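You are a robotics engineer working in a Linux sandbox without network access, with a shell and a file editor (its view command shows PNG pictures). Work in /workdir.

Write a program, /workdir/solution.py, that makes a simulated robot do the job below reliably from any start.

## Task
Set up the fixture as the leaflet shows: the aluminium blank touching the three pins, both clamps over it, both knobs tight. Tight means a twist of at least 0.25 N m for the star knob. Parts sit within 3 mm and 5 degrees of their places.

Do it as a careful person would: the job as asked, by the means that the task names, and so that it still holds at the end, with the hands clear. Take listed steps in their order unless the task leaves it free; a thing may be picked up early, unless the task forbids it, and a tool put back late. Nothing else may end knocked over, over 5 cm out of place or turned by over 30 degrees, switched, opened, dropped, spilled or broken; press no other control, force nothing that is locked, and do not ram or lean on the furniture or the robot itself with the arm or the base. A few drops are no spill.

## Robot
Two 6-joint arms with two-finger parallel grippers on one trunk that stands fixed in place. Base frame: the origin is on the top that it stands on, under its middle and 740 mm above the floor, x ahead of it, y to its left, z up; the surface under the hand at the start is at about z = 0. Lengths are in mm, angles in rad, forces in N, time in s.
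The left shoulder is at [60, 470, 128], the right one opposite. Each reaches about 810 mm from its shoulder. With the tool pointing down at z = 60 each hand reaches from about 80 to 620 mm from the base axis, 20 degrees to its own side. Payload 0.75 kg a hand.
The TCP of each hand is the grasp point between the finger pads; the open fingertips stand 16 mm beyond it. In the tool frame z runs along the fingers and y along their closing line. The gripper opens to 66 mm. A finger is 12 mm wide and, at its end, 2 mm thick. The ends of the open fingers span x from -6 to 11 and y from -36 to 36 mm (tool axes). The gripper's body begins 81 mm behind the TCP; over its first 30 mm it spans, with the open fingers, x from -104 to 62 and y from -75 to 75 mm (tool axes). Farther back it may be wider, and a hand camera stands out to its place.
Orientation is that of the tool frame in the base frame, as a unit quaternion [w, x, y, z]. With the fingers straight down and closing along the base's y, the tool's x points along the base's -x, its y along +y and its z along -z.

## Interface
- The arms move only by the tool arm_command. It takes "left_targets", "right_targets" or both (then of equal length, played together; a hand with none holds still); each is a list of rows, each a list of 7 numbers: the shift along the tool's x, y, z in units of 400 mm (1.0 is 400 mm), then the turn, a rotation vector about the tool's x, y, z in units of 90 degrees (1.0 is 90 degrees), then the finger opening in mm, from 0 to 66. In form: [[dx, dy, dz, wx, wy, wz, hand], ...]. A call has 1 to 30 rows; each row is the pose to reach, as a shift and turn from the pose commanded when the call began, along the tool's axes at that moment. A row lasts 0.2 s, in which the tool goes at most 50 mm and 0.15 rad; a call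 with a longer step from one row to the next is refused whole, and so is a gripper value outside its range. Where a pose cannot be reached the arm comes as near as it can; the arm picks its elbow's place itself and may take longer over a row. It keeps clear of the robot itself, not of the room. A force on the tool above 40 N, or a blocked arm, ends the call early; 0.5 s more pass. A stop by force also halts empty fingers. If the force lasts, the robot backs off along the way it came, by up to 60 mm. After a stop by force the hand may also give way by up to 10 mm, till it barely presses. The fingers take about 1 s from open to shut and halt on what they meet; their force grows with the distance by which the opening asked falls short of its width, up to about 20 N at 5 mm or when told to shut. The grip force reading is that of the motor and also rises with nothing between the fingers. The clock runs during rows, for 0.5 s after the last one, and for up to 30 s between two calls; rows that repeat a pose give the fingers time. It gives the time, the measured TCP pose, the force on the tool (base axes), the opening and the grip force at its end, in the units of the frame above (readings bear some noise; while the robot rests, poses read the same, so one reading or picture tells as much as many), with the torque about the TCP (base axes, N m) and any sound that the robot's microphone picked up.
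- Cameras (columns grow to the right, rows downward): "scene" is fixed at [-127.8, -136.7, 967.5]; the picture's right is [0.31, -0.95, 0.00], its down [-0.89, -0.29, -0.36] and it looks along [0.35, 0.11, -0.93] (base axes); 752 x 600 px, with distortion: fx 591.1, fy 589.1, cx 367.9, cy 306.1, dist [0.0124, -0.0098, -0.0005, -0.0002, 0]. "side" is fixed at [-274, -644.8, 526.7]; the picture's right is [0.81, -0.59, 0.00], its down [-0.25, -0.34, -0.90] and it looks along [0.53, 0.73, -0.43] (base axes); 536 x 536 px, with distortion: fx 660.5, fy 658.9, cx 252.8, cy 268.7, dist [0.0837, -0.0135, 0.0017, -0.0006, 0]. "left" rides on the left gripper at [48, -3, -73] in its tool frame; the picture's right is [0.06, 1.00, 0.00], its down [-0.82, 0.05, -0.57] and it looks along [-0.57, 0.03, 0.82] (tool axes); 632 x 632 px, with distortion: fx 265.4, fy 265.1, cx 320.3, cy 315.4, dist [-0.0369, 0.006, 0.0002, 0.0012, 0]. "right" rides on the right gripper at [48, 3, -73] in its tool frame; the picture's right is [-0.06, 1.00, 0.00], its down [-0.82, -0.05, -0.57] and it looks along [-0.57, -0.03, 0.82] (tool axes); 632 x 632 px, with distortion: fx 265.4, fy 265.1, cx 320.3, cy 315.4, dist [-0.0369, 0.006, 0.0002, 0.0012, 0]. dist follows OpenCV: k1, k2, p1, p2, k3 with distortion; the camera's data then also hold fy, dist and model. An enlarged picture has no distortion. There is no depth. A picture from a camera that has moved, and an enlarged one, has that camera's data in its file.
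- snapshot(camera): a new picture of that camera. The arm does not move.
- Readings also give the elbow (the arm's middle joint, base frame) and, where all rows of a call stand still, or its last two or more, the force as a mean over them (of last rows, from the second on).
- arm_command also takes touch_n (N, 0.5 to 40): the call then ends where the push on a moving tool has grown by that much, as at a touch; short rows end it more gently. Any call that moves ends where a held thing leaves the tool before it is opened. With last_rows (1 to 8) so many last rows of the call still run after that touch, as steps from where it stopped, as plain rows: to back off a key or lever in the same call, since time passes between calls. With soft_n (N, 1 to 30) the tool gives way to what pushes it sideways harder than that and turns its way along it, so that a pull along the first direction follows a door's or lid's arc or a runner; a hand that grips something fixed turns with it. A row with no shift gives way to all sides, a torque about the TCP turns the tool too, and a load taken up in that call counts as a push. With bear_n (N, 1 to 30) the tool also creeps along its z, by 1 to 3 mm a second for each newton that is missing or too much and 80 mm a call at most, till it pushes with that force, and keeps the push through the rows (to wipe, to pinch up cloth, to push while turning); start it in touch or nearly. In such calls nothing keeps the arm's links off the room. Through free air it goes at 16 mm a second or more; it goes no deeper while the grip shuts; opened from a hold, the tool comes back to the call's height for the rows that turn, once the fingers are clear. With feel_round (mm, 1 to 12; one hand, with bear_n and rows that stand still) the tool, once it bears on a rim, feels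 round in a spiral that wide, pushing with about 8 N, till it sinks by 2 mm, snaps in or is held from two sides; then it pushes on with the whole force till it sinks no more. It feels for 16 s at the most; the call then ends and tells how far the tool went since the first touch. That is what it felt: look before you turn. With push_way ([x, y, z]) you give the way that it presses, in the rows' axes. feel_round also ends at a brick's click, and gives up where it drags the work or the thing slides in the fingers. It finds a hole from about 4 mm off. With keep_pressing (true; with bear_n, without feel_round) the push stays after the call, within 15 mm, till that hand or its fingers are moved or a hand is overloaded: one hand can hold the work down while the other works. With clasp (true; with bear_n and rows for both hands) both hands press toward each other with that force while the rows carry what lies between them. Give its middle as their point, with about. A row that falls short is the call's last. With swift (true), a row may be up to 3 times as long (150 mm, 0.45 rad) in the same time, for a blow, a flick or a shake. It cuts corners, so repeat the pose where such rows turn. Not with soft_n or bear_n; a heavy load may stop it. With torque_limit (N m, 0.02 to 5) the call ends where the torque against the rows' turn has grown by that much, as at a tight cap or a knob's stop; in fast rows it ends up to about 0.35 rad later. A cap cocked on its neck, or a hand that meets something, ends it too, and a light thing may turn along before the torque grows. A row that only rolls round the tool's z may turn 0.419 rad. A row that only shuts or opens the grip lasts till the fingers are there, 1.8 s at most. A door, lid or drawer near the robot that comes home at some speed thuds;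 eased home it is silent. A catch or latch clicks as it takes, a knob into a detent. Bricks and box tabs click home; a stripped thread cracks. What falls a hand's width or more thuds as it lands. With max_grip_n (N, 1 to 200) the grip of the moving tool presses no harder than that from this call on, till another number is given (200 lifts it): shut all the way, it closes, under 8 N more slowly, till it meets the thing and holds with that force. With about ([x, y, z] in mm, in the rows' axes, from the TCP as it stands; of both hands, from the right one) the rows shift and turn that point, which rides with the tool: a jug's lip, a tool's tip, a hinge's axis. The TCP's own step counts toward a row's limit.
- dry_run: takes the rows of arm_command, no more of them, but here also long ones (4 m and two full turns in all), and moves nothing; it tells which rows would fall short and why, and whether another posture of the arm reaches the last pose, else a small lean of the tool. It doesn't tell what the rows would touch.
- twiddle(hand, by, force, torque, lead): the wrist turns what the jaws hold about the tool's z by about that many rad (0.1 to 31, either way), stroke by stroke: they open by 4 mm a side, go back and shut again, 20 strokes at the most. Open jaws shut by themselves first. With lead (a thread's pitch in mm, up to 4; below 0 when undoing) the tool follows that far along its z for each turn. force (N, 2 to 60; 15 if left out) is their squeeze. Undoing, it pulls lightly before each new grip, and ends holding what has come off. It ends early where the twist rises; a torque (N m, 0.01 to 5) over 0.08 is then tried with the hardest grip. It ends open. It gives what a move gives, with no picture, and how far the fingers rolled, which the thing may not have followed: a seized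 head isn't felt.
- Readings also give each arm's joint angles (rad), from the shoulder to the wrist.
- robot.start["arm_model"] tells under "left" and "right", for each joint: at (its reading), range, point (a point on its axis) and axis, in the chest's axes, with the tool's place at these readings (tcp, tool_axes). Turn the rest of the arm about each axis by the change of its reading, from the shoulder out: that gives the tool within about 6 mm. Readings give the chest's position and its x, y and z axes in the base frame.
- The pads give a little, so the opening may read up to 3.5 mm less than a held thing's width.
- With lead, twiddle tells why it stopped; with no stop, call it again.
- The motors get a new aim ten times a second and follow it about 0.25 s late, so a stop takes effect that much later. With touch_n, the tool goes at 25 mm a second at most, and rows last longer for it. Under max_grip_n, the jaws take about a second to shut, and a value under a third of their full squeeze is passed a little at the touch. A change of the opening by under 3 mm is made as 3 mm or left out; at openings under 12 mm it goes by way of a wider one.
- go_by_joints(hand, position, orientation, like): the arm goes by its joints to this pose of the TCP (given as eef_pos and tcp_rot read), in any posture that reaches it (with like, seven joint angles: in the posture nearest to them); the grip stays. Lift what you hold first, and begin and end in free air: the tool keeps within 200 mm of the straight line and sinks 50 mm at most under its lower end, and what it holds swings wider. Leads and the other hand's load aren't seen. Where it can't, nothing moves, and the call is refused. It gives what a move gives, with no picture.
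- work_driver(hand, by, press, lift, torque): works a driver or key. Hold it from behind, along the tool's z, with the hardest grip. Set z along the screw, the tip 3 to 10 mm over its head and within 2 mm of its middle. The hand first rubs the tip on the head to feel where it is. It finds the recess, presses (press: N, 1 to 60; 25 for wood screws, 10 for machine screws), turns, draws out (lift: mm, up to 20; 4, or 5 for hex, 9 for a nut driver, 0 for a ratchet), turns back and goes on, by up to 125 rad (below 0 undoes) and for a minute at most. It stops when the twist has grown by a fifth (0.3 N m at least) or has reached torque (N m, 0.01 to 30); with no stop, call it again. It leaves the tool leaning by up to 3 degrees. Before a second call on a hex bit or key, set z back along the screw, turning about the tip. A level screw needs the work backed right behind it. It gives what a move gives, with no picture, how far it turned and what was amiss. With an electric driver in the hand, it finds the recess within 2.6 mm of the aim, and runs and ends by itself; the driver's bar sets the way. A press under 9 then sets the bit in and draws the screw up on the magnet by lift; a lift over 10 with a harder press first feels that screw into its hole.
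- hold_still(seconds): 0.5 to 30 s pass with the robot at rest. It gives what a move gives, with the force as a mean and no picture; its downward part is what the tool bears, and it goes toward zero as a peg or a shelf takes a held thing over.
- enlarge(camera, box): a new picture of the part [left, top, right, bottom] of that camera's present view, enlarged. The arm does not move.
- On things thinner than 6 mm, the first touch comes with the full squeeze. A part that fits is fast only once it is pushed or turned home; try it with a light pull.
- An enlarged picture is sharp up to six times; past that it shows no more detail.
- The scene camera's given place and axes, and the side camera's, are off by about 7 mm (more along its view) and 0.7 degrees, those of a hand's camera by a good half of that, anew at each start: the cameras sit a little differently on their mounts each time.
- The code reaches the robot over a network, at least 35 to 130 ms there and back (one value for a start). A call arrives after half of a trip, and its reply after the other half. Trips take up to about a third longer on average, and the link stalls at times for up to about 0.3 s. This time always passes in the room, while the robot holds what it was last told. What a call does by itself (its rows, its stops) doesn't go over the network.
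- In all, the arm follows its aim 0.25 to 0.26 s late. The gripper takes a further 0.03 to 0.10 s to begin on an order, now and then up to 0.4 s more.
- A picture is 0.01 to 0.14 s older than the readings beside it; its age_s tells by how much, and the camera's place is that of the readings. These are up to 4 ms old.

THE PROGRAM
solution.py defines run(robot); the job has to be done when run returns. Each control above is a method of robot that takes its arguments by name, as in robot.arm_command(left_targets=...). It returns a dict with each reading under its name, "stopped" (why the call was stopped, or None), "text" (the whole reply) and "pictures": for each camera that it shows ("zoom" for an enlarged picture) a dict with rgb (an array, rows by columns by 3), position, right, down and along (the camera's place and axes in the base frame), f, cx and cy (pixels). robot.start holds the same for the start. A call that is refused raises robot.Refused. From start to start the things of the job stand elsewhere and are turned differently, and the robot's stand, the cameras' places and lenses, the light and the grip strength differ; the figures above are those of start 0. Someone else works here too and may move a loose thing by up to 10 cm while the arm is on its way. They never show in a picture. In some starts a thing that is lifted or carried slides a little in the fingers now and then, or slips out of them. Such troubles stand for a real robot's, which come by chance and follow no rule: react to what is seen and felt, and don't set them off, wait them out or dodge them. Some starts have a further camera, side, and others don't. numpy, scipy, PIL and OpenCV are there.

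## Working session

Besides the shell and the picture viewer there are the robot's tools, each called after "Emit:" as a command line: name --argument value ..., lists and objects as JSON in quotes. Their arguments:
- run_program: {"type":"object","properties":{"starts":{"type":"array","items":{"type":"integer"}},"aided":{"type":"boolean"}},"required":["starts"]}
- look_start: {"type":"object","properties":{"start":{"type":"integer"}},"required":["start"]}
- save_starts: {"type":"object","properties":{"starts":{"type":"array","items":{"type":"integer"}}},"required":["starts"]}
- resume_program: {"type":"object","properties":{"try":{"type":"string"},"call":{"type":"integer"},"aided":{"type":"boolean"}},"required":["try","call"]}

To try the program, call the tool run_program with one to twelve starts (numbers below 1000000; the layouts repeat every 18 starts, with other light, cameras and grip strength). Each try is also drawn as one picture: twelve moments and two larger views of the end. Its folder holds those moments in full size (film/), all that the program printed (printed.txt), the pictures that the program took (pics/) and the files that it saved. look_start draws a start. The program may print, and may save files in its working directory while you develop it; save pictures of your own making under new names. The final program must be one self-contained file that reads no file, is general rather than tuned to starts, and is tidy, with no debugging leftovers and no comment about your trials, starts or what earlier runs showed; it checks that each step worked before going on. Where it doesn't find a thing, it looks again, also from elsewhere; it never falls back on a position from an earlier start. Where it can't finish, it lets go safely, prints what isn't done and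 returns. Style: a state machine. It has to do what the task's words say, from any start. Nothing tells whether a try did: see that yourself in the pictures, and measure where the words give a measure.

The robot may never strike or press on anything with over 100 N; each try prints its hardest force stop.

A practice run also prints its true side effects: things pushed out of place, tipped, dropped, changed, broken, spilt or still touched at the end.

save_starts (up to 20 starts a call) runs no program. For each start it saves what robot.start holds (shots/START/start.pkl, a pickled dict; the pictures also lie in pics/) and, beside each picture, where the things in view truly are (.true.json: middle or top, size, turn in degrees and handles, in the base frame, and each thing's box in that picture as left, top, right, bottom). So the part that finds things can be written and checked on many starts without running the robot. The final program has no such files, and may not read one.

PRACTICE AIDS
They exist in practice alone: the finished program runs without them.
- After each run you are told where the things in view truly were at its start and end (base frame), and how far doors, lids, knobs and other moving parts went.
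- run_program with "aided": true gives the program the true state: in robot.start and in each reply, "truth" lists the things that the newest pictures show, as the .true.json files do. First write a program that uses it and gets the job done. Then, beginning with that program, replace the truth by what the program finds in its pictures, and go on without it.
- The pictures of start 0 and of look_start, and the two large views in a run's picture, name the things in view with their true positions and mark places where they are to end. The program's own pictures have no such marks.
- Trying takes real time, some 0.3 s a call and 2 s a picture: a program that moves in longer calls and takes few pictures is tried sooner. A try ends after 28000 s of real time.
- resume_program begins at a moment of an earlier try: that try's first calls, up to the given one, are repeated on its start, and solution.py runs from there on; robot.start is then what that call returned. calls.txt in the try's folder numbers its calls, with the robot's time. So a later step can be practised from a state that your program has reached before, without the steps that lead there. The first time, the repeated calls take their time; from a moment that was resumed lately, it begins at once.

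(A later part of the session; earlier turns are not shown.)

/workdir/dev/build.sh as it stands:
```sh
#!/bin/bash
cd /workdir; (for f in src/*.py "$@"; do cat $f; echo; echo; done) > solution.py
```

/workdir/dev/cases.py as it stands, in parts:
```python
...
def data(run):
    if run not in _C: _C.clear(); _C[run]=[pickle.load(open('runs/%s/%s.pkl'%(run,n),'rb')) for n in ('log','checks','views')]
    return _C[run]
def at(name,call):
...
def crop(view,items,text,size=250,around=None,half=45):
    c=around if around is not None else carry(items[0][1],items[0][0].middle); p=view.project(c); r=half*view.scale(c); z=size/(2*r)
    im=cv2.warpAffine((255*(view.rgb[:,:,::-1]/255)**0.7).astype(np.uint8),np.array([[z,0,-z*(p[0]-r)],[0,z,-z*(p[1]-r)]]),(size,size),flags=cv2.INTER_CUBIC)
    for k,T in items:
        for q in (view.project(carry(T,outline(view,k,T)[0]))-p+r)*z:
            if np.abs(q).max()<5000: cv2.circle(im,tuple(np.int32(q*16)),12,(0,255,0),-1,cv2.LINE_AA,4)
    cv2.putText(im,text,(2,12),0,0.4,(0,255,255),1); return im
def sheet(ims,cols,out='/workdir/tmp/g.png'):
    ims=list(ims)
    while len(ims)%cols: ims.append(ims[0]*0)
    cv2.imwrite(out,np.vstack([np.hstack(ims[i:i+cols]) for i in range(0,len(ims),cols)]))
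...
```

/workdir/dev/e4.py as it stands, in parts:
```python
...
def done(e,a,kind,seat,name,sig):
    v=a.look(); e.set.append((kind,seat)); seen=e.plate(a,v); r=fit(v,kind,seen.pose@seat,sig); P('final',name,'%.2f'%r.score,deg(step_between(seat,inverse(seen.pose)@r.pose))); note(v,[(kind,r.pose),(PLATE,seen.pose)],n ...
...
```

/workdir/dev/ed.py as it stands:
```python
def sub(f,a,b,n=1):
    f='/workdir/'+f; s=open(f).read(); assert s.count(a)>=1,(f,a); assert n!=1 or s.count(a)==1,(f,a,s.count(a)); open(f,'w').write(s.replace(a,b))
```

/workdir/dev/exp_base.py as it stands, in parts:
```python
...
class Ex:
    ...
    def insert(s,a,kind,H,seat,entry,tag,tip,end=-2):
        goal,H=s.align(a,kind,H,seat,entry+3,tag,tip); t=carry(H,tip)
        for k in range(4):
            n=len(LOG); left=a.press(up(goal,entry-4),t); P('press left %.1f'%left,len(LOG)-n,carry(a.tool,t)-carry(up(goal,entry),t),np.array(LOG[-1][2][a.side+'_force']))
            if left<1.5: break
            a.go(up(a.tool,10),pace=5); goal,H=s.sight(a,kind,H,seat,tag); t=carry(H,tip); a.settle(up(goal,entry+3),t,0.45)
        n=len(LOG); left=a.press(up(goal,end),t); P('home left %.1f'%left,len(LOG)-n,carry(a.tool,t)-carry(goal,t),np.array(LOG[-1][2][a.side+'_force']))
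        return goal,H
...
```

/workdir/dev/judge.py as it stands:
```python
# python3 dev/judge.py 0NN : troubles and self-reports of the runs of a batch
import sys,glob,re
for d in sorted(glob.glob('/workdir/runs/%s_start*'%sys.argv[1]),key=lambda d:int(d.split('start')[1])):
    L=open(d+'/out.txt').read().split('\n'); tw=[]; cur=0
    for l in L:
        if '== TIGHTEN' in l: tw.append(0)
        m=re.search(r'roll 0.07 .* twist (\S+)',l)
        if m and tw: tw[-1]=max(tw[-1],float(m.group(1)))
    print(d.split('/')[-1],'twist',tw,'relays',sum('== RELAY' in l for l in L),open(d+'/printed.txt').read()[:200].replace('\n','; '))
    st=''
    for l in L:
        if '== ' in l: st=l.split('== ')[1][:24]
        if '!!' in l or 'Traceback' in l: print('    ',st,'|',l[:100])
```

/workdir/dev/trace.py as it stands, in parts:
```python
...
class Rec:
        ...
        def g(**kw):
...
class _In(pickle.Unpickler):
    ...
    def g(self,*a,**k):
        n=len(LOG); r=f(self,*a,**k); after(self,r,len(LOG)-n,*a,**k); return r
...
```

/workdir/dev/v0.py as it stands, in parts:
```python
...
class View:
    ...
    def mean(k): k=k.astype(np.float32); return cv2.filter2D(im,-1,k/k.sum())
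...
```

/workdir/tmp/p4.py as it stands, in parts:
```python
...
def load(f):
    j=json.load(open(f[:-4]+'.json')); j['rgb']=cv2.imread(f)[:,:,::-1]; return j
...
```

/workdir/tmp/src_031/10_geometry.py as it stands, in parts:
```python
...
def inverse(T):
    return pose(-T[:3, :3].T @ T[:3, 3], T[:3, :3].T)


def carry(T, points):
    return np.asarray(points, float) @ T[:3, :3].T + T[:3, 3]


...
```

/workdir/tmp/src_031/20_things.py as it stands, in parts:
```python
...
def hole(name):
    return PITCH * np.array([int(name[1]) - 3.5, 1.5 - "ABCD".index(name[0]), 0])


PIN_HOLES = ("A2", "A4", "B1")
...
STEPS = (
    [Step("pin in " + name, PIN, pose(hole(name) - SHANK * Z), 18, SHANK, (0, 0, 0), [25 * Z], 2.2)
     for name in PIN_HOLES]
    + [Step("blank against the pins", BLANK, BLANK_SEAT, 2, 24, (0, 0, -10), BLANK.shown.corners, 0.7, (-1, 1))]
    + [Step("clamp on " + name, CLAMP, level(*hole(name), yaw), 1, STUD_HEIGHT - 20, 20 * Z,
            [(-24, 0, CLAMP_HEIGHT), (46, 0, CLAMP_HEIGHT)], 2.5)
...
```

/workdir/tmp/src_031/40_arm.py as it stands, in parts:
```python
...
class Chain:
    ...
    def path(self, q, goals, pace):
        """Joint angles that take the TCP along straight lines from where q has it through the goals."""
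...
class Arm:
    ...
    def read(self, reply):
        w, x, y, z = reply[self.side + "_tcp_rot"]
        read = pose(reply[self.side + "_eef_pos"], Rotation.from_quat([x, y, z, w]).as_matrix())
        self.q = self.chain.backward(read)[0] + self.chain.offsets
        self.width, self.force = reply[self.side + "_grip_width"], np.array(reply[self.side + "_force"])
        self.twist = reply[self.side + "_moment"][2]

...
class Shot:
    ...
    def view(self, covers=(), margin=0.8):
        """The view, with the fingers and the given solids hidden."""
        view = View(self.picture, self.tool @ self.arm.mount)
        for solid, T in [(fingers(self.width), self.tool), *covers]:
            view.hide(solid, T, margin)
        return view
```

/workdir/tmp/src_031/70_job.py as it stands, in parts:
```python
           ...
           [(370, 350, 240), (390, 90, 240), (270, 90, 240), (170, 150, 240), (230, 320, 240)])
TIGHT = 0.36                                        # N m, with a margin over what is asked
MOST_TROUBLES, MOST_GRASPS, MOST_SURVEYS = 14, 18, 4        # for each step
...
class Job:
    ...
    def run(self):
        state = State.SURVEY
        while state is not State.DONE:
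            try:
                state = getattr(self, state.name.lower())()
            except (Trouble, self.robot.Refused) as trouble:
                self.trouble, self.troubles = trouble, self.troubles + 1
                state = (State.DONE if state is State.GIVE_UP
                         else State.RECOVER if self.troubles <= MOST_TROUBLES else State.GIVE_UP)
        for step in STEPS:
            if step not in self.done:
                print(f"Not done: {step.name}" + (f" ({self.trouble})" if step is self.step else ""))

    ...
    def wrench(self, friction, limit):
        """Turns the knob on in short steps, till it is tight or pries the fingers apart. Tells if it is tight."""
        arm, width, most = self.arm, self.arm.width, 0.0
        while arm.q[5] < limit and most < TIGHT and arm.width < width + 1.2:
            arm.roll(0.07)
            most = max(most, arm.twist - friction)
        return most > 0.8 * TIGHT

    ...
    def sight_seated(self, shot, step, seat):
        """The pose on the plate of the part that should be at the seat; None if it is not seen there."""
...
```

```bash
cd /workdir && python3 dev/judge.py 031; ls runs/031_start310 | grep -v '^n0' | head -20
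```

```text
031_start301 twist [0.61, 0.54] relays 0 
031_start302 twist [0.48, 0.66] relays 0 
031_start303 twist [0.55, 0.49] relays 0 
031_start304 twist [0.49, 0.8] relays 1 
031_start305 twist [0.74, 0.48] relays 0 
031_start306 twist [0.75, 0.48] relays 0 
031_start307 twist [0.54, 0.84] relays 1 
031_start308 twist [0.63, 0.57] relays 1 
031_start309 twist [0.69, 0.66] relays 1 
031_start310 twist [0.47, 0.44] relays 0 
     GRASP blank against the  | [197] !! Trouble the part is not where it was
calls.txt
checks.pkl
film
film.png
log.pkl
map0019.png
map0028.png
map0039.png
out.txt
pics
printed.txt
solution.py
views.pkl
```

View /workdir/runs/031_start306/film.png

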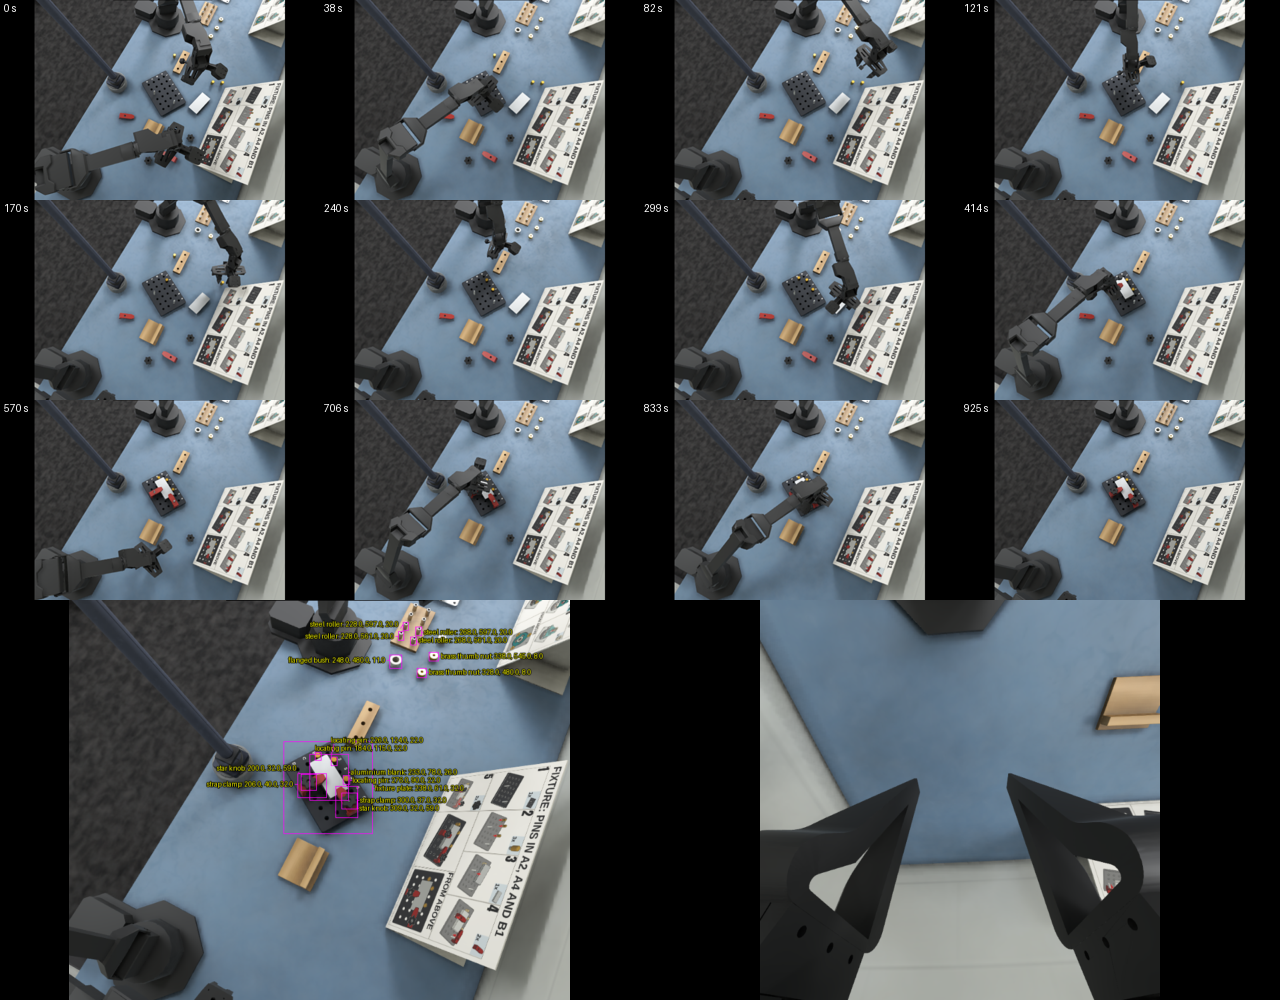

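```bash
cd /workdir && for s in 310 302 306; do echo "## $s"; grep -E 'roll|STOPPED|== VERIFY knob' runs/031_start$s/out.txt | awk '/VERIFY/{ if(n>3){for(i=(n>11?n-11:1);i<=n;i++) print a[i]}; print "--"; n=0; next} {a[++n]=$0}' | grep -v 'roll -' | sed -E 's/ \[[-0-9. ]+\]$//' | cut -c1-60 | awk '{printf "%s | ", $0} /--/{print ""}'; done
```

```text
## 310
-- | 
[418]  roll 5.24 -> 2.84 twist 0.11 w 32.0 | [424]  roll 5.24 -> 2.84 twist 0.10 w 32.0 | [430]  roll 5.25 -> 2.84 twist 0.10 w 32.0 | [436]  roll 5.24 -> 2.84 twist 0.15 w 32.0 | [444]  roll 5.24 -> 2.84 twist 0.08 w 32.0 | [451] STOPPED stopped in row 7 (right hand): the torque grew | [456]  roll 0.07 -> -0.53 twist 0.47 w 32.3 | -- | 
-- | 
[535]  roll 5.23 -> 2.84 twist 0.10 w 32.3 | [541]  roll 5.25 -> 2.85 twist 0.12 w 32.3 | [552]  roll 5.23 -> 2.84 twist 0.14 w 32.0 | [561]  roll 5.24 -> 2.85 twist 0.11 w 32.0 | [566]  roll 5.23 -> 2.84 twist 0.08 w 32.0 | [573] STOPPED stopped in row 6 (right hand): the torque grew | [577]  roll 0.07 -> -0.67 twist 0.44 w 32.0 | -- | 
## 302
-- | 
[483]  roll 5.23 -> 2.84 twist 0.10 w 32.3 | [490]  roll 5.23 -> 2.84 twist 0.15 w 32.1 | [497]  roll 5.24 -> 2.84 twist 0.10 w 32.1 | [504]  roll 5.25 -> 2.84 twist 0.11 w 32.2 | [511] STOPPED stopped in row 7 (right hand): the torque grew | [515]  roll 0.07 -> -0.54 twist 0.39 w 32.1 | [516]  roll 0.07 -> -0.47 twist 0.48 w 32.1 | -- | 
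-- | 
[596]  roll 5.25 -> 2.84 twist 0.12 w 32.3 | [601]  roll 5.22 -> 2.84 twist 0.07 w 32.1 | [612]  roll 5.26 -> 2.84 twist 0.11 w 32.3 | [618]  roll 5.24 -> 2.84 twist 0.13 w 32.3 | [625]  roll 5.24 -> 2.83 twist 0.15 w 32.1 | [632] STOPPED stopped in row 5 (right hand): the torque grew | [638]  roll 0.07 -> -0.92 twist 0.66 w 33.5 | -- | 
## 306
-- | 
[429]  roll 5.24 -> 2.84 twist 0.15 w 32.1 | [434]  roll 5.23 -> 2.84 twist 0.13 w 31.7 | [441]  roll 5.25 -> 2.85 twist 0.11 w 31.9 | [447]  roll 5.23 -> 2.84 twist 0.15 w 32.1 | [454]  roll 5.24 -> 2.84 twist 0.12 w 32.1 | [460] STOPPED stopped in row 7 (right hand): the torque grew | [468]  roll 0.07 -> -0.42 twist 0.75 w 32.3 | -- | 
-- | 
[556]  roll 5.24 -> 2.84 twist 0.13 w 32.1 | [567]  roll 5.24 -> 2.84 twist 0.11 w 32.1 | [572]  roll 5.25 -> 2.84 twist 0.11 w 31.9 | [579]  roll 5.24 -> 2.84 twist 0.12 w 32.1 | [587] STOPPED stopped in row 8 (right hand): the torque grew | [593]  roll 0.07 -> -0.14 twist 0.40 w 32.1 | [594]  roll 0.07 -> -0.07 twist 0.40 w 32.1 | [595]  roll 0.07 -> 0.00 twist 0.48 w 31.9 | -- | 
```

```bash
cd /workdir && python3 - <<'E'
import pickle,numpy as np,glob
L=pickle.load(open('runs/030_start216/log.pkl','rb'))
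T=[l[2]['truth'] for l in L if l[2].get('truth')]
print([t for t in T[-1] if 'knob' in str(t)][:1])
# twist readings at rest after free rolls, in either direction, and the final ones
f=[];b=[]
import re
for p in glob.glob('runs/03[01]_*/out.txt')+glob.glob('runs/028_*/out.txt'):
    for l in open(p):
        m=re.search(r'roll (\S+) -> \S+ twist (\S+)',l)
        if m and float(m.group(1))>2: f.append(float(m.group(2)))
        if m and float(m.group(1))<-2: b.append(float(m.group(2)))
print('screwing',np.percentile(f,[1,10,50,90,99]),'open hand back',np.percentile(b,[1,10,50,90,99]))
E
```

```text
[{'name': 'star knob', 'centre': [201.0, 32.0, 59.0], 'size': [38.0, 34.0, 22.0], 'yaw': -91.0, 'tilt': 0, 'foot_top_z': [48.0, 70.0]}]
screwing [0.06 0.09 0.12 0.16 0.18] open hand back [-0.14 -0.11 -0.08 -0.05 -0.02]
```

```bash
cd /workdir && python3 - <<'E'
import numpy as np,glob,re
rows=[]
for p in glob.glob('runs/03[01]_*/out.txt')+glob.glob('runs/02[235689]_*/out.txt'):
    seq=[]; w0=None
    for l in open(p):
        m=re.search(r'roll (\S+) -> \S+ twist (\S+) w (\S+)',l)
        if m and m.group(1)=='0.07': seq.append((float(m.group(2)),float(m.group(3))))
        elif seq and not m: rows.append((p.split('/')[1],seq,w0)); seq=[]
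        if m and float(m.group(1))>2: w0=float(m.group(3))
mx=np.array([max(t for t,w in s) for _,s,_ in rows]); print(len(rows),np.percentile(mx,[0,5,25,50,75,95,100]))
pr=[(max(t for t,w in s),n,s) for n,s,w0 in rows if w0 and s[-1][1]>w0+1.0]; print(len(pr),sorted(pr)[:6])
print([ (n,s) for n,s,_ in rows if max(t for t,w in s)<0.46])
print(np.bincount([len(s) for _,s,_ in rows]))
E
```

```text
129 [0.44  0.474 0.54  0.61  0.68  0.822 0.92 ]
13 [(0.52, '022_start26', [(0.48, 35.5), (0.39, 35.5), (0.52, 35.7)]), (0.53, '022_start19', [(0.53, 35.6)]), (0.55, '025_start82', [(0.55, 35.6)]), (0.55, '026_start85', [(0.55, 34.2)]), (0.58, '022_start33', [(0.58, 35.0)]), (0.59, '026_start75', [(0.59, 35.0)])]
[('030_start215', [(0.44, 32.4)]), ('031_start310', [(0.44, 32.0)])]
[ 0 55 45 24  4  1]
```

```bash
cd /workdir && python3 - <<'E'
import sys
sys.path.insert(0,'dev')
from ed import sub
sub('src/70_job.py','TIGHT = 0.36                                        # N m, with a margin over what is asked','TIGHT, ENOUGH = 0.42, 0.3                           # N m: the twist aimed at, and the least that is accepted')
sub('src/70_job.py','return most > 0.8 * TIGHT','return most > ENOUGH')
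sub('src/70_job.py','except (Trouble, self.robot.Refused) as trouble:','except (Trouble, self.robot.Refused, np.linalg.LinAlgError, cv2.error) as trouble:')
E
python3 - <<'E'
import json,glob,cv2,numpy as np
ims=[]
for s in range(108,126):
    f=glob.glob('/workdir/shots/%d/pics/*scene.png'%s)[0]; im=cv2.imread(f); T=json.load(open(f.replace('.png','.true.json')))
    T=T if isinstance(T,list) else T.get('things',T)
    b=[t for t in T if 'fixture leaflet' in t['name']]
    if not b: ims.append(np.zeros((190,330,3),np.uint8)); print('none',s); continue
    b=b[0]; k=[k for k in b if 'box' in k][0]; l,t,r,bt=map(int,b[k])
    c=im[max(t,0):bt,max(l,0):r]; c=cv2.rotate(c,cv2.ROTATE_90_COUNTERCLOCKWISE)
    ims.append(cv2.resize(c,(330,190),interpolation=cv2.INTER_AREA))
cv2.imwrite('/workdir/tmp/g.png',np.vstack([np.hstack(ims[i:i+6]) for i in (0,6,12)]))
E
```

```text
(no output)
```

View /workdir/tmp/g.png

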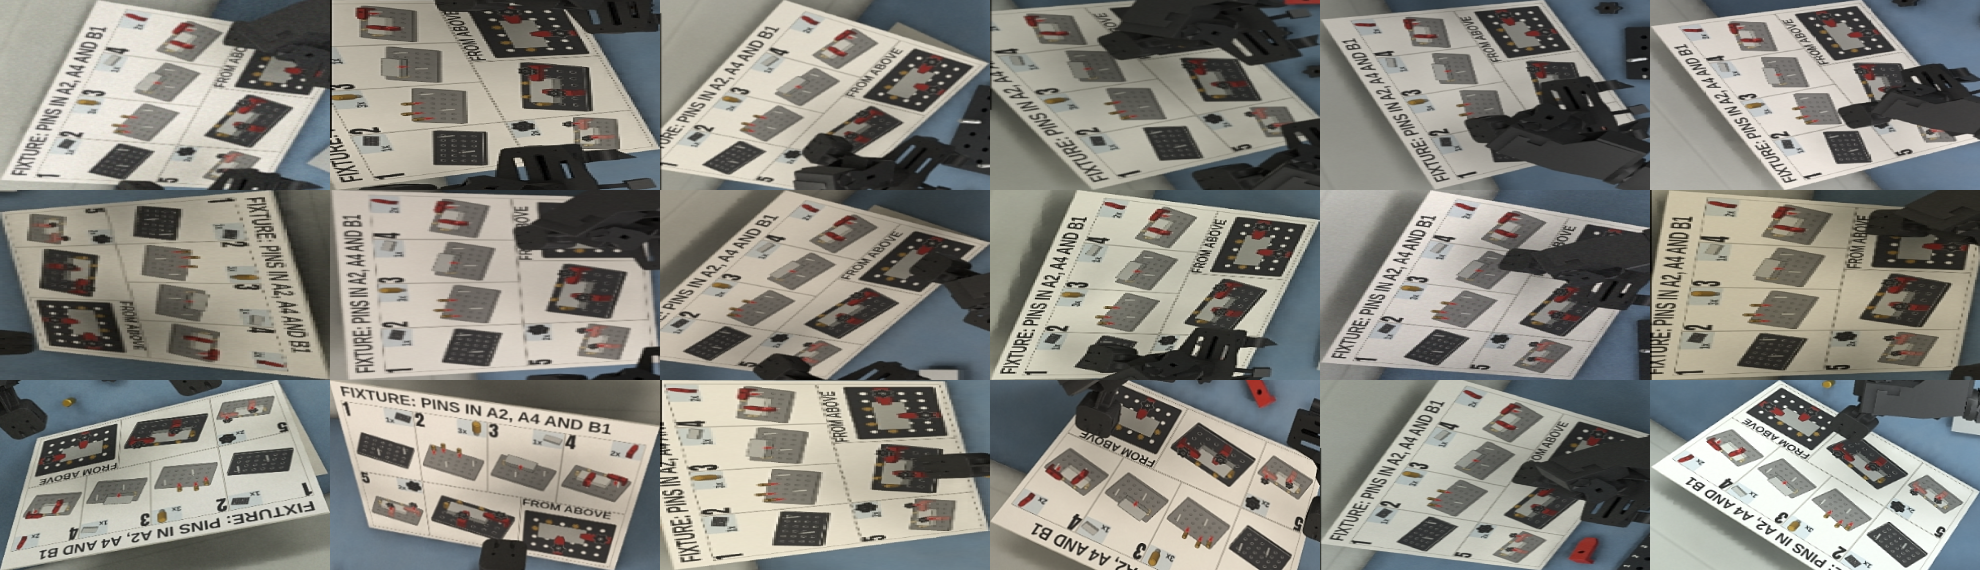

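```bash
cd /workdir && dev/build.sh dev/trace.py && rm -rf tmp/src_032 && cp -r src tmp/src_032
```

```text
(no output)
```

Emit:
run_program --starts '[311,312,313,314,315,316,317,318,320,322]'

```text
start 311: the program ran to its end; ended at 924 s after 574 calls; force stops 0; side effects: none; picture: runs/032_start311/film.png
truly, at the start (base frame, mm): fixture plate middle [223.0, -57.0, 32.0], turned -43.0 degrees; locating pin middle [250.0, 237.0, 19.0], turned -115.0 degrees; locating pin middle [259.0, 142.0, 19.0], turned 137.0 degrees; locating pin middle [279.0, 200.0, 19.0], turned 8.0 degrees; aluminium blank middle [365.0, 181.0, 10.0], turned -168.0 degrees; strap clamp middle [371.0, -401.0, 7.0], turned -2.0 degrees; strap clamp middle [149.0, -274.0, 11.0], turned -113.0 degrees; star knob middle [404.0, -187.0, 11.0], turned 103.0 degrees; star knob middle [357.0, -274.0, 11.0], turned 17.0 degrees; fixture leaflet middle [573.0, -18.0, 133.0], turned -93.0 degrees; pin rack middle [198.0, 160.0, 9.0], turned -90.0 degrees; clamp rest middle [225.0, -245.0, 14.0], turned -90.0 degrees; brass thumb nut middle [278.0, 380.0, 8.0], turned -90.0 degrees; flanged bush middle [198.0, 380.0, 11.0], turned -90.0 degrees; brass thumb nut middle [288.0, 445.0, 8.0], turned -90.0 degrees
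truly, at the end (base frame, mm): fixture plate middle [223.0, -57.0, 32.0], turned -43.0 degrees; locating pin middle [178.0, 5.0, 22.0], turned 69.0 degrees; locating pin middle [221.0, 7.0, 22.0], turned -166.0 degrees; locating pin middle [265.0, -34.0, 22.0], turned 59.0 degrees; aluminium blank middle [221.0, -40.0, 26.0], turned -43.0 degrees; strap clamp middle [189.0, -71.0, 32.0], turned -42.0 degrees; strap clamp middle [281.0, -89.0, 32.0], turned 47.0 degrees; star knob middle [288.0, -97.0, 59.0], turned -80.0 degrees; star knob middle [182.0, -80.0, 59.0], turned 98.0 degrees; steel roller middle [218.0, 461.0, 20.0], turned -90.0 degrees; steel roller middle [218.0, 497.0, 20.0], turned -90.0 degrees; brass thumb nut middle [288.0, 445.0, 8.0], turned -90.0 degrees; brass thumb nut middle [288.0, 510.0, 8.0], turned -90.0 degrees; steel roller middle [218.0, 533.0, 20.0], turned -90.0 degrees; steel roller middle [178.0, 461.0, 20.0], turned -90.0 degrees; steel roller middle [178.0, 497.0, 20.0], turned -90.0 degrees

start 312: the program ran to its end; ended at 923 s after 598 calls; force stops 0; side effects: none; picture: runs/032_start312/film.png
truly, at the start (base frame, mm): fixture plate middle [288.0, 50.0, 32.0], turned -90.0 degrees; locating pin middle [306.0, 363.0, 19.0], turned -41.0 degrees; locating pin middle [127.0, 125.0, 19.0], turned 119.0 degrees; locating pin middle [134.0, -57.0, 19.0], turned 60.0 degrees; aluminium blank middle [468.0, 321.0, 10.0], turned -8.0 degrees; strap clamp middle [415.0, 10.0, 7.0], turned 123.0 degrees; strap clamp middle [418.0, -195.0, 7.0], turned -3.0 degrees; star knob middle [334.0, 198.0, 11.0], turned 177.0 degrees; star knob middle [423.0, -106.0, 11.0], turned 5.0 degrees; pin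 rack middle [248.0, 260.0, 9.0], turned -90.0 degrees; clamp rest middle [275.0, -145.0, 14.0], turned -90.0 degrees; brass thumb nut middle [328.0, 480.0, 8.0], turned -90.0 degrees; flanged bush middle [248.0, 480.0, 11.0], turned -90.0 degrees; fixture leaflet middle [598.0, 20.0, 133.0], turned -90.0 degrees; brass thumb nut middle [338.0, 545.0, 8.0], turned -90.0 degrees; steel roller middle [268.0, 561.0, 20.0], turned -90.0 degrees
truly, at the end (base frame, mm): fixture plate middle [288.0, 50.0, 32.0], turned -90.0 degrees; locating pin middle [303.0, 125.0, 22.0], turned -8.0 degrees; locating pin middle [333.0, 35.0, 22.0], turned -113.0 degrees; locating pin middle [333.0, 95.0, 22.0], turned 122.0 degrees; aluminium blank middle [299.0, 63.0, 26.0], turned 90.0 degrees; strap clamp middle [255.0, 64.0, 32.0], turned -91.0 degrees; strap clamp middle [303.0, -13.0, 32.0], turned 0.0 degrees; star knob middle [243.0, 65.0, 59.0], turned 78.0 degrees; star knob middle [303.0, -25.0, 59.0], turned 166.0 degrees; flanged bush middle [248.0, 480.0, 11.0], turned -90.0 degrees; brass thumb nut middle [328.0, 480.0, 8.0], turned -90.0 degrees; steel roller middle [268.0, 561.0, 20.0], turned -90.0 degrees; brass thumb nut middle [338.0, 545.0, 8.0], turned -90.0 degrees; brass thumb nut middle [338.0, 610.0, 8.0], turned -90.0 degrees; steel roller middle [228.0, 633.0, 20.0], turned -90.0 degrees; roller board middle [248.0, 615.0, 8.0], turned -90.0 degrees

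start 313: the program ran to its end; ended at 1419 s after 881 calls; force stops 0; side effects: none; picture: runs/032_start313/film.png
truly, at the start (base frame, mm): fixture plate middle [363.0, 76.0, 32.0], turned 170.0 degrees; locating pin middle [190.0, 315.0, 19.0], turned -108.0 degrees; locating pin middle [433.0, 224.0, 19.0], turned -82.0 degrees; locating pin middle [421.0, 274.0, 19.0], turned 108.0 degrees; aluminium blank middle [338.0, 290.0, 10.0], turned -63.0 degrees; strap clamp middle [135.0, 129.0, 7.0], turned 174.0 degrees; strap clamp middle [346.0, -176.0, 12.0], turned -89.0 degrees; star knob middle [323.0, -211.0, 11.0], turned -179.0 degrees; star knob middle [369.0, -267.0, 11.0], turned -158.0 degrees; clamp rest middle [362.0, -109.0, 14.0], turned -75.0 degrees; pin rack middle [248.0, 260.0, 9.0], turned -90.0 degrees; fixture leaflet middle [623.0, -2.0, 133.0], turned -92.0 degrees; brass thumb nut middle [328.0, 480.0, 8.0], turned -90.0 degrees; flanged bush middle [248.0, 480.0, 11.0], turned -90.0 degrees; brass thumb nut middle [338.0, 545.0, 8.0], turned -90.0 degrees; steel roller middle [268.0, 561.0, 20.0], turned -90.0 degrees
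truly, at the end (base frame, mm): fixture plate middle [363.0, 76.0, 32.0], turned 170.0 degrees; locating pin middle [434.0, 48.0, 22.0], turned -112.0 degrees; locating pin middle [340.0, 34.0, 22.0], turned 31.0 degrees; locating pin middle [399.0, 23.0, 22.0], turned 116.0 degrees; aluminium blank middle [374.0, 63.0, 26.0], turned -11.0 degrees; strap clamp middle [385.0, 106.0, 32.0], turned 170.0 degrees; strap clamp middle [298.0, 72.0, 32.0], turned -101.0 degrees; star knob middle [287.0, 75.0, 59.0], turned 113.0 degrees; star knob middle [386.0, 118.0, 59.0], turned 38.0 degrees; flanged bush middle [248.0, 480.0, 11.0], turned -90.0 degrees; brass thumb nut middle [328.0, 480.0, 8.0], turned -90.0 degrees; steel roller middle [268.0, 561.0, 20.0], turned -90.0 degrees; steel roller middle [228.0, 561.0, 20.0], turned -90.0 degrees; brass thumb nut middle [338.0, 545.0, 8.0], turned -90.0 degrees; steel roller middle [268.0, 597.0, 20.0], turned -90.0 degrees; steel roller middle [228.0, 597.0, 20.0], turned -90.0 degrees

start 314: the program ran to its end; ended at 974 s after 609 calls; force stops 0; side effects: none; picture: runs/032_start314/film.png
truly, at the start (base frame, mm): fixture plate middle [270.0, -11.0, 32.0], turned 175.0 degrees; locating pin middle [206.0, 341.0, 19.0], turned 174.0 degrees; locating pin middle [151.0, 254.0, 19.0], turned -67.0 degrees; locating pin middle [471.0, -29.0, 19.0], turned -86.0 degrees; aluminium blank middle [348.0, 218.0, 10.0], turned -55.0 degrees; strap clamp middle [513.0, -264.0, 7.0], turned -54.0 degrees; strap clamp middle [399.0, -211.0, 7.0], turned -21.0 degrees; star knob middle [343.0, -374.0, 11.0], turned 0.0 degrees; star knob middle [125.0, -139.0, 11.0], turned 93.0 degrees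; pin rack middle [248.0, 210.0, 9.0], turned -90.0 degrees; clamp rest middle [275.0, -195.0, 14.0], turned -90.0 degrees; fixture leaflet middle [600.0, 89.0, 133.0], turned -88.0 degrees; brass thumb nut middle [328.0, 430.0, 8.0], turned -90.0 degrees; flanged bush middle [248.0, 430.0, 11.0], turned -90.0 degrees; brass thumb nut middle [338.0, 495.0, 8.0], turned -90.0 degrees; steel roller middle [268.0, 511.0, 20.0], turned -90.0 degrees
truly, at the end (base frame, mm): fixture plate middle [270.0, -11.0, 32.0], turned 175.0 degrees; locating pin middle [251.0, -55.0, 22.0], turned -91.0 degrees; locating pin middle [311.0, -60.0, 22.0], turned 29.0 degrees; locating pin middle [344.0, -32.0, 22.0], turned -124.0 degrees; aluminium blank middle [282.0, -23.0, 26.0], turned -5.0 degrees; strap clamp middle [206.0, -20.0, 32.0], turned -95.0 degrees; strap clamp middle [288.0, 21.0, 32.0], turned 175.0 degrees; star knob middle [289.0, 33.0, 59.0], turned -15.0 degrees; star knob middle [194.0, -20.0, 59.0], turned 159.0 degrees; steel roller middle [268.0, 511.0, 20.0], turned -90.0 degrees; steel roller middle [228.0, 511.0, 20.0], turned -90.0 degrees; steel roller middle [268.0, 547.0, 20.0], turned -90.0 degrees; flanged bush middle [248.0, 430.0, 11.0], turned -90.0 degrees; steel roller middle [228.0, 547.0, 20.0], turned -90.0 degrees; brass thumb nut middle [338.0, 495.0, 8.0], turned -90.0 degrees; brass thumb nut middle [328.0, 430.0, 8.0], turned -90.0 degrees

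start 315: the program ran to its end; ended at 953 s after 561 calls; force stops 0; side effects: none; picture: runs/032_start315/film.png
truly, at the start (base frame, mm): fixture plate middle [193.0, 29.0, 32.0], turned 12.0 degrees; locating pin middle [146.0, 157.0, 19.0], turned -146.0 degrees; locating pin middle [202.0, 347.0, 19.0], turned 149.0 degrees; locating pin middle [344.0, -89.0, 19.0], turned 160.0 degrees; aluminium blank middle [355.0, 206.0, 10.0], turned 93.0 degrees; strap clamp middle [391.0, -289.0, 7.0], turned 4.0 degrees; strap clamp middle [268.0, -315.0, 7.0], turned -130.0 degrees; star knob middle [139.0, -224.0, 11.0], turned 111.0 degrees; star knob middle [307.0, -213.0, 11.0], turned -174.0 degrees; pin rack middle [198.0, 210.0, 9.0], turned -90.0 degrees; fixture leaflet middle [561.0, 90.0, 133.0], turned -94.0 degrees; brass thumb nut middle [278.0, 430.0, 8.0], turned -90.0 degrees; clamp rest middle [225.0, -195.0, 14.0], turned -90.0 degrees; flanged bush middle [198.0, 430.0, 11.0], turned -90.0 degrees; brass thumb nut middle [288.0, 495.0, 8.0], turned -90.0 degrees; steel roller middle [218.0, 511.0, 20.0], turned -90.0 degrees
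truly, at the end (base frame, mm): fixture plate middle [193.0, 29.0, 32.0], turned 12.0 degrees; locating pin middle [116.0, 28.0, 22.0], turned -21.0 degrees; locating pin middle [140.0, 64.0, 22.0], turned 0.0 degrees; locating pin middle [199.0, 76.0, 22.0], turned -148.0 degrees; aluminium blank middle [178.0, 37.0, 26.0], turned 11.0 degrees; strap clamp middle [185.0, -7.0, 32.0], turned 12.0 degrees; strap clamp middle [252.0, 56.0, 32.0], turned 102.0 degrees; star knob middle [263.0, 59.0, 59.0], turned 65.0 degrees; star knob middle [188.0, -18.0, 59.0], turned 127.0 degrees; steel roller middle [218.0, 511.0, 20.0], turned -90.0 degrees; brass thumb nut middle [288.0, 495.0, 8.0], turned -90.0 degrees; brass thumb nut middle [278.0, 430.0, 8.0], turned -90.0 degrees; steel roller middle [218.0, 547.0, 20.0], turned -90.0 degrees; steel roller middle [178.0, 511.0, 20.0], turned -90.0 degrees; flanged bush middle [198.0, 430.0, 11.0], turned -90.0 degrees; brass thumb nut middle [288.0, 560.0, 8.0], turned -90.0 degrees

start 316: the program ran to its end; ended at 1007 s after 632 calls; force stops 0; side effects: none; picture: runs/032_start316/film.png
truly, at the start (base frame, mm): fixture plate middle [351.0, -47.0, 32.0], turned 109.0 degrees; locating pin middle [213.0, -75.0, 19.0], turned 23.0 degrees; locating pin middle [183.0, 20.0, 19.0], turned 68.0 degrees; locating pin middle [329.0, 205.0, 19.0], turned 4.0 degrees; aluminium blank middle [404.0, 212.0, 10.0], turned 101.0 degrees; strap clamp middle [147.0, -237.0, 7.0], turned 117.0 degrees; strap clamp middle [427.0, -238.0, 7.0], turned 177.0 degrees; star knob middle [181.0, -327.0, 11.0], turned 52.0 degrees; star knob middle [147.0, -114.0, 11.0], turned -84.0 degrees; clamp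 rest middle [275.0, -245.0, 14.0], turned -90.0 degrees; fixture leaflet middle [583.0, -147.0, 133.0], turned -90.0 degrees; pin rack middle [248.0, 160.0, 9.0], turned -90.0 degrees; flanged bush middle [248.0, 380.0, 11.0], turned -90.0 degrees; brass thumb nut middle [328.0, 380.0, 8.0], turned -90.0 degrees
truly, at the end (base frame, mm): fixture plate middle [351.0, -47.0, 32.0], turned 109.0 degrees; locating pin middle [323.0, -104.0, 22.0], turned -81.0 degrees; locating pin middle [303.0, -47.0, 22.0], turned 106.0 degrees; locating pin middle [361.0, -123.0, 22.0], turned 164.0 degrees; aluminium blank middle [344.0, -62.0, 26.0], turned 109.0 degrees; strap clamp middle [316.0, 8.0, 32.0], turned -161.0 degrees; strap clamp middle [387.0, -51.0, 32.0], turned 109.0 degrees; star knob middle [398.0, -47.0, 59.0], turned -141.0 degrees; star knob middle [313.0, 19.0, 59.0], turned 157.0 degrees; steel roller middle [268.0, 461.0, 20.0], turned -90.0 degrees; steel roller middle [268.0, 497.0, 20.0], turned -90.0 degrees; steel roller middle [228.0, 461.0, 20.0], turned -90.0 degrees; steel roller middle [228.0, 497.0, 20.0], turned -90.0 degrees; steel roller middle [268.0, 533.0, 20.0], turned -90.0 degrees; steel roller middle [228.0, 533.0, 20.0], turned -90.0 degrees; steel roller middle [268.0, 569.0, 20.0], turned -90.0 degrees

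start 317: the program ran to its end; ended at 908 s after 562 calls; force stops 0; side effects: none; picture: runs/032_start317/film.png
truly, at the start (base frame, mm): fixture plate middle [288.0, 50.0, 32.0], turned -90.0 degrees; locating pin middle [378.0, 221.0, 19.0], turned 102.0 degrees; locating pin middle [320.0, 190.0, 19.0], turned -100.0 degrees; locating pin middle [161.0, 93.0, 19.0], turned -1.0 degrees; aluminium blank middle [416.0, 343.0, 10.0], turned -131.0 degrees; strap clamp middle [445.0, 66.0, 7.0], turned -178.0 degrees; strap clamp middle [297.0, -346.0, 7.0], turned -146.0 degrees; star knob middle [382.0, -188.0, 11.0], turned -15.0 degrees; star knob middle [449.0, -12.0, 11.0], turned -42.0 degrees; clamp rest middle [275.0, -145.0, 14.0], turned -90.0 degrees; pin rack middle [248.0, 260.0, 9.0], turned -90.0 degrees; fixture leaflet middle [628.0, 25.0, 133.0], turned -90.0 degrees; flanged bush middle [248.0, 480.0, 11.0], turned -90.0 degrees; brass thumb nut middle [328.0, 480.0, 8.0], turned -90.0 degrees
truly, at the end (base frame, mm): fixture plate middle [288.0, 50.0, 32.0], turned -90.0 degrees; locating pin middle [333.0, 95.0, 22.0], turned 113.0 degrees; locating pin middle [333.0, 35.0, 22.0], turned -21.0 degrees; locating pin middle [303.0, 125.0, 22.0], turned 80.0 degrees; aluminium blank middle [299.0, 63.0, 26.0], turned -90.0 degrees; strap clamp middle [303.0, -15.0, 32.0], turned 0.0 degrees; strap clamp middle [254.0, 64.0, 32.0], turned -89.0 degrees; star knob middle [243.0, 65.0, 59.0], turned -36.0 degrees; star knob middle [303.0, -25.0, 59.0], turned -135.0 degrees; flanged bush middle [248.0, 480.0, 11.0], turned -90.0 degrees; steel roller middle [268.0, 561.0, 20.0], turned -90.0 degrees; brass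 thumb nut middle [328.0, 480.0, 8.0], turned -90.0 degrees; steel roller middle [228.0, 561.0, 20.0], turned -90.0 degrees; brass thumb nut middle [338.0, 545.0, 8.0], turned -90.0 degrees; steel roller middle [268.0, 597.0, 20.0], turned -90.0 degrees; steel roller middle [228.0, 597.0, 20.0], turned -90.0 degrees

start 318: the program ran to its end; ended at 957 s after 602 calls; force stops 0; side effects: none; picture: runs/032_start318/film.png
truly, at the start (base frame, mm): fixture plate middle [269.0, -33.0, 32.0], turned 89.0 degrees; locating pin middle [123.0, -120.0, 19.0], turned 107.0 degrees; locating pin middle [428.0, 155.0, 19.0], turned -131.0 degrees; locating pin middle [435.0, -185.0, 19.0], turned -8.0 degrees; aluminium blank middle [351.0, 246.0, 10.0], turned -103.0 degrees; strap clamp middle [250.0, -365.0, 7.0], turned -64.0 degrees; strap clamp middle [390.0, -363.0, 7.0], turned -169.0 degrees; star knob middle [177.0, -251.0, 11.0], turned -176.0 degrees; star knob middle [406.0, -98.0, 11.0], turned 122.0 degrees; pin rack middle [248.0, 160.0, 9.0], turned -90.0 degrees; clamp rest middle [275.0, -245.0, 14.0], turned -90.0 degrees; brass thumb nut middle [328.0, 380.0, 8.0], turned -90.0 degrees; flanged bush middle [248.0, 380.0, 11.0], turned -90.0 degrees; fixture leaflet middle [600.0, -80.0, 133.0], turned -94.0 degrees; brass thumb nut middle [338.0, 445.0, 8.0], turned -90.0 degrees; steel roller middle [228.0, 461.0, 20.0], turned -90.0 degrees
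truly, at the end (base frame, mm): fixture plate middle [269.0, -33.0, 32.0], turned 89.0 degrees; locating pin middle [253.0, -108.0, 22.0], turned -5.0 degrees; locating pin middle [224.0, -17.0, 22.0], turned 71.0 degrees; locating pin middle [223.0, -77.0, 22.0], turned 90.0 degrees; aluminium blank middle [258.0, -46.0, 26.0], turned -91.0 degrees; strap clamp middle [303.0, -48.0, 32.0], turned 89.0 degrees; strap clamp middle [255.0, 31.0, 32.0], turned 179.0 degrees; star knob middle [255.0, 42.0, 59.0], turned 74.0 degrees; star knob middle [314.0, -49.0, 59.0], turned -8.0 degrees; steel roller middle [268.0, 461.0, 20.0], turned -90.0 degrees; steel roller middle [268.0, 497.0, 20.0], turned -90.0 degrees; steel roller middle [228.0, 461.0, 20.0], turned -90.0 degrees; steel roller middle [228.0, 497.0, 20.0], turned -90.0 degrees; steel roller middle [268.0, 533.0, 20.0], turned -90.0 degrees; steel roller middle [228.0, 533.0, 20.0], turned -90.0 degrees; steel roller middle [268.0, 569.0, 20.0], turned -90.0 degrees

start 320: the program ran to its end; ended at 975 s after 601 calls; force stops 0; side effects: none; picture: runs/032_start320/film.png
truly, at the start (base frame, mm): fixture plate middle [207.0, -54.0, 32.0], turned 79.0 degrees; locating pin middle [185.0, 179.0, 19.0], turned -155.0 degrees; locating pin middle [76.0, -49.0, 19.0], turned -167.0 degrees; locating pin middle [466.0, 49.0, 19.0], turned -106.0 degrees; aluminium blank middle [104.0, 235.0, 10.0], turned 92.0 degrees; strap clamp middle [330.0, -350.0, 7.0], turned 170.0 degrees; strap clamp middle [416.0, -436.0, 7.0], turned -171.0 degrees; star knob middle [394.0, 17.0, 11.0], turned -18.0 degrees; star knob middle [466.0, -281.0, 11.0], turned 93.0 degrees; pin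 rack middle [248.0, 160.0, 9.0], turned -90.0 degrees; clamp rest middle [363.0, -262.0, 14.0], turned -99.0 degrees; fixture leaflet middle [590.0, -4.0, 133.0], turned -91.0 degrees; flanged bush middle [248.0, 380.0, 11.0], turned -90.0 degrees; brass thumb nut middle [328.0, 380.0, 8.0], turned -90.0 degrees
truly, at the end (base frame, mm): fixture plate middle [207.0, -54.0, 32.0], turned 79.0 degrees; locating pin middle [178.0, -125.0, 22.0], turned 124.0 degrees; locating pin middle [154.0, -90.0, 22.0], turned 0.0 degrees; locating pin middle [165.0, -31.0, 22.0], turned -67.0 degrees; aluminium blank middle [193.0, -65.0, 26.0], turned 79.0 degrees; strap clamp middle [205.0, 12.0, 32.0], turned 169.0 degrees; strap clamp middle [237.0, -75.0, 32.0], turned 79.0 degrees; star knob middle [248.0, -77.0, 59.0], turned -139.0 degrees; star knob middle [206.0, 22.0, 59.0], turned -145.0 degrees; steel roller middle [268.0, 461.0, 20.0], turned -90.0 degrees; steel roller middle [268.0, 497.0, 20.0], turned -90.0 degrees; steel roller middle [228.0, 461.0, 20.0], turned -90.0 degrees; steel roller middle [228.0, 497.0, 20.0], turned -90.0 degrees; brass thumb nut middle [338.0, 445.0, 8.0], turned -90.0 degrees; roller board middle [248.0, 515.0, 8.0], turned -90.0 degrees; flanged bush middle [248.0, 380.0, 11.0], turned -90.0 degrees

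start 322: the program ran to its end; ended at 975 s after 620 calls; force stops 0; side effects: none; picture: runs/032_start322/film.png
truly, at the start (base frame, mm): fixture plate middle [288.0, 100.0, 32.0], turned -90.0 degrees; locating pin middle [494.0, 396.0, 19.0], turned -98.0 degrees; locating pin middle [217.0, 426.0, 19.0], turned 108.0 degrees; locating pin middle [120.0, 137.0, 19.0], turned 12.0 degrees; aluminium blank middle [380.0, 337.0, 10.0], turned -177.0 degrees; strap clamp middle [426.0, 157.0, 7.0], turned -166.0 degrees; strap clamp middle [322.0, -100.0, 15.0], turned -48.0 degrees; star knob middle [402.0, 5.0, 11.0], turned -174.0 degrees; star knob middle [130.0, -7.0, 11.0], turned -159.0 degrees; pin rack middle [248.0, 310.0, 9.0], turned -90.0 degrees; brass thumb nut middle [328.0, 530.0, 8.0], turned -90.0 degrees; flanged bush middle [248.0, 530.0, 11.0], turned -90.0 degrees; brass thumb nut middle [338.0, 595.0, 8.0], turned -90.0 degrees; steel roller middle [268.0, 611.0, 20.0], turned -90.0 degrees; steel roller middle [228.0, 611.0, 20.0], turned -90.0 degrees; steel roller middle [268.0, 647.0, 20.0], turned -90.0 degrees
truly, at the end (base frame, mm): fixture plate middle [288.0, 100.0, 32.0], turned -90.0 degrees; locating pin middle [333.0, 145.0, 22.0], turned -39.0 degrees; locating pin middle [333.0, 85.0, 22.0], turned -53.0 degrees; locating pin middle [303.0, 175.0, 22.0], turned 123.0 degrees; aluminium blank middle [299.0, 114.0, 26.0], turned -90.0 degrees; strap clamp middle [254.0, 116.0, 32.0], turned -90.0 degrees; strap clamp middle [302.0, 36.0, 32.0], turned 0.0 degrees; star knob middle [243.0, 115.0, 59.0], turned -171.0 degrees; star knob middle [303.0, 25.0, 59.0], turned 77.0 degrees;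 flanged bush middle [248.0, 530.0, 11.0], turned -90.0 degrees; brass thumb nut middle [328.0, 530.0, 8.0], turned -90.0 degrees; steel roller middle [268.0, 611.0, 20.0], turned -90.0 degrees; steel roller middle [228.0, 611.0, 20.0], turned -90.0 degrees; brass thumb nut middle [338.0, 595.0, 8.0], turned -90.0 degrees; steel roller middle [268.0, 647.0, 20.0], turned -90.0 degrees; steel roller middle [228.0, 647.0, 20.0], turned -90.0 degrees
```

```bash
cd /workdir && python3 dev/judge.py 032 | cut -c1-150; cat > tmp/gap.py <<'E'
exec(open('/workdir/dev/cases.py').read())
rows=[];ims=[]
for run in sorted(glob.glob('runs/03[12]_start*')):
    run=run.split('/')[1]; L,C,V=data(run)
    call=[i for i in range(len(L)) if L[i][0]=='snapshot'][-1]
    J,s,v=at(run,call); seen={st.name:J.sight_seated(s,st,J.done[st]) for st in STEPS[:4]}
    B=seen['blank against the pins']; g=[]
    for n in PIN_HOLES:
        p=np.abs(carry(inverse(B),hole(n)+10*Z)); g.append(p[0]-62 if n=='B1' else p[1]-34)
    rows.append(g)
    if run[-3:] in ('316','313','322','308'):
        ims.append(crop(s.view(),[],run,size=420,around=carry(J.rig.plate,[-30,20,20]),half=65))
    print(run[-3:],np.round(g,1),end=' | ')
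print(); print('mean',np.mean(rows,0),'max',np.max(rows,0)); sheet(ims,4)
E
python3 tmp/gap.py
```

```text
032_start311 twist [0.67, 0.62] relays 0 
032_start312 twist [0.74, 0.81] relays 0 
032_start313 twist [0.79, 0.74] relays 6 
     GRASP pin in A4 left t=1 | [107] !! Stopped stopped in row 4 (left hand): the held thing left the tool; the commanded pose is n
     GRASP clamp on B6 right  | [501] !! Stopped stopped in row 4 (right hand): the held thing left the tool; the commanded pose is 
032_start314 twist [0.73, 0.69] relays 1 
032_start315 twist [0.68, 0.66] relays 0 
032_start316 twist [0.6, 0.77] relays 1 
032_start317 twist [0.56, 0.6] relays 0 
032_start318 twist [0.58, 0.52] relays 0 
032_start320 twist [0.69, 0.63] relays 0 
     GRASP blank against the  | [219] !! Trouble the fingers did not close on the part
032_start322 twist [0.76, 0.53] relays 1 
301 [-0.2 -0.3 -0.5] | 302 [-0.3 -0.5 -0.2] | 303 [-0.5 -0.3 -0.3] | 304 [-0.4 -0.3 -0.2] | 305 [-0.2 -0.3 -0.5] | 306 [-0.9 -0.6 -0.6] | 307 [-0.4 -0.2 -0.4] | 308 [-0.3 -0.3 -0.4] | 309 [-0.1 -0.3 -0.3] | 310 [-0.5 -0.2 -0.1] | 311 [-0.5 -0.5 -0.3] | 312 [-0.5 -0.2 -0.5] | 313 [-0.5 -0.4 -0.5] | 314 [-0.6 -0.3 -0.6] | 315 [-0.6 -0.1 -0.4] | 316 [-0.4 -0.2  1. ] | 317 [-0.5 -0.3 -0.5] | 318 [-0.  -0.1 -0.1] | 320 [-0.4 -0.4  0.1] | 322 [-0.3 -0.3 -0.6] | 
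mean [-0.4  -0.3  -0.29] max [-0.02 -0.05  0.98]
```

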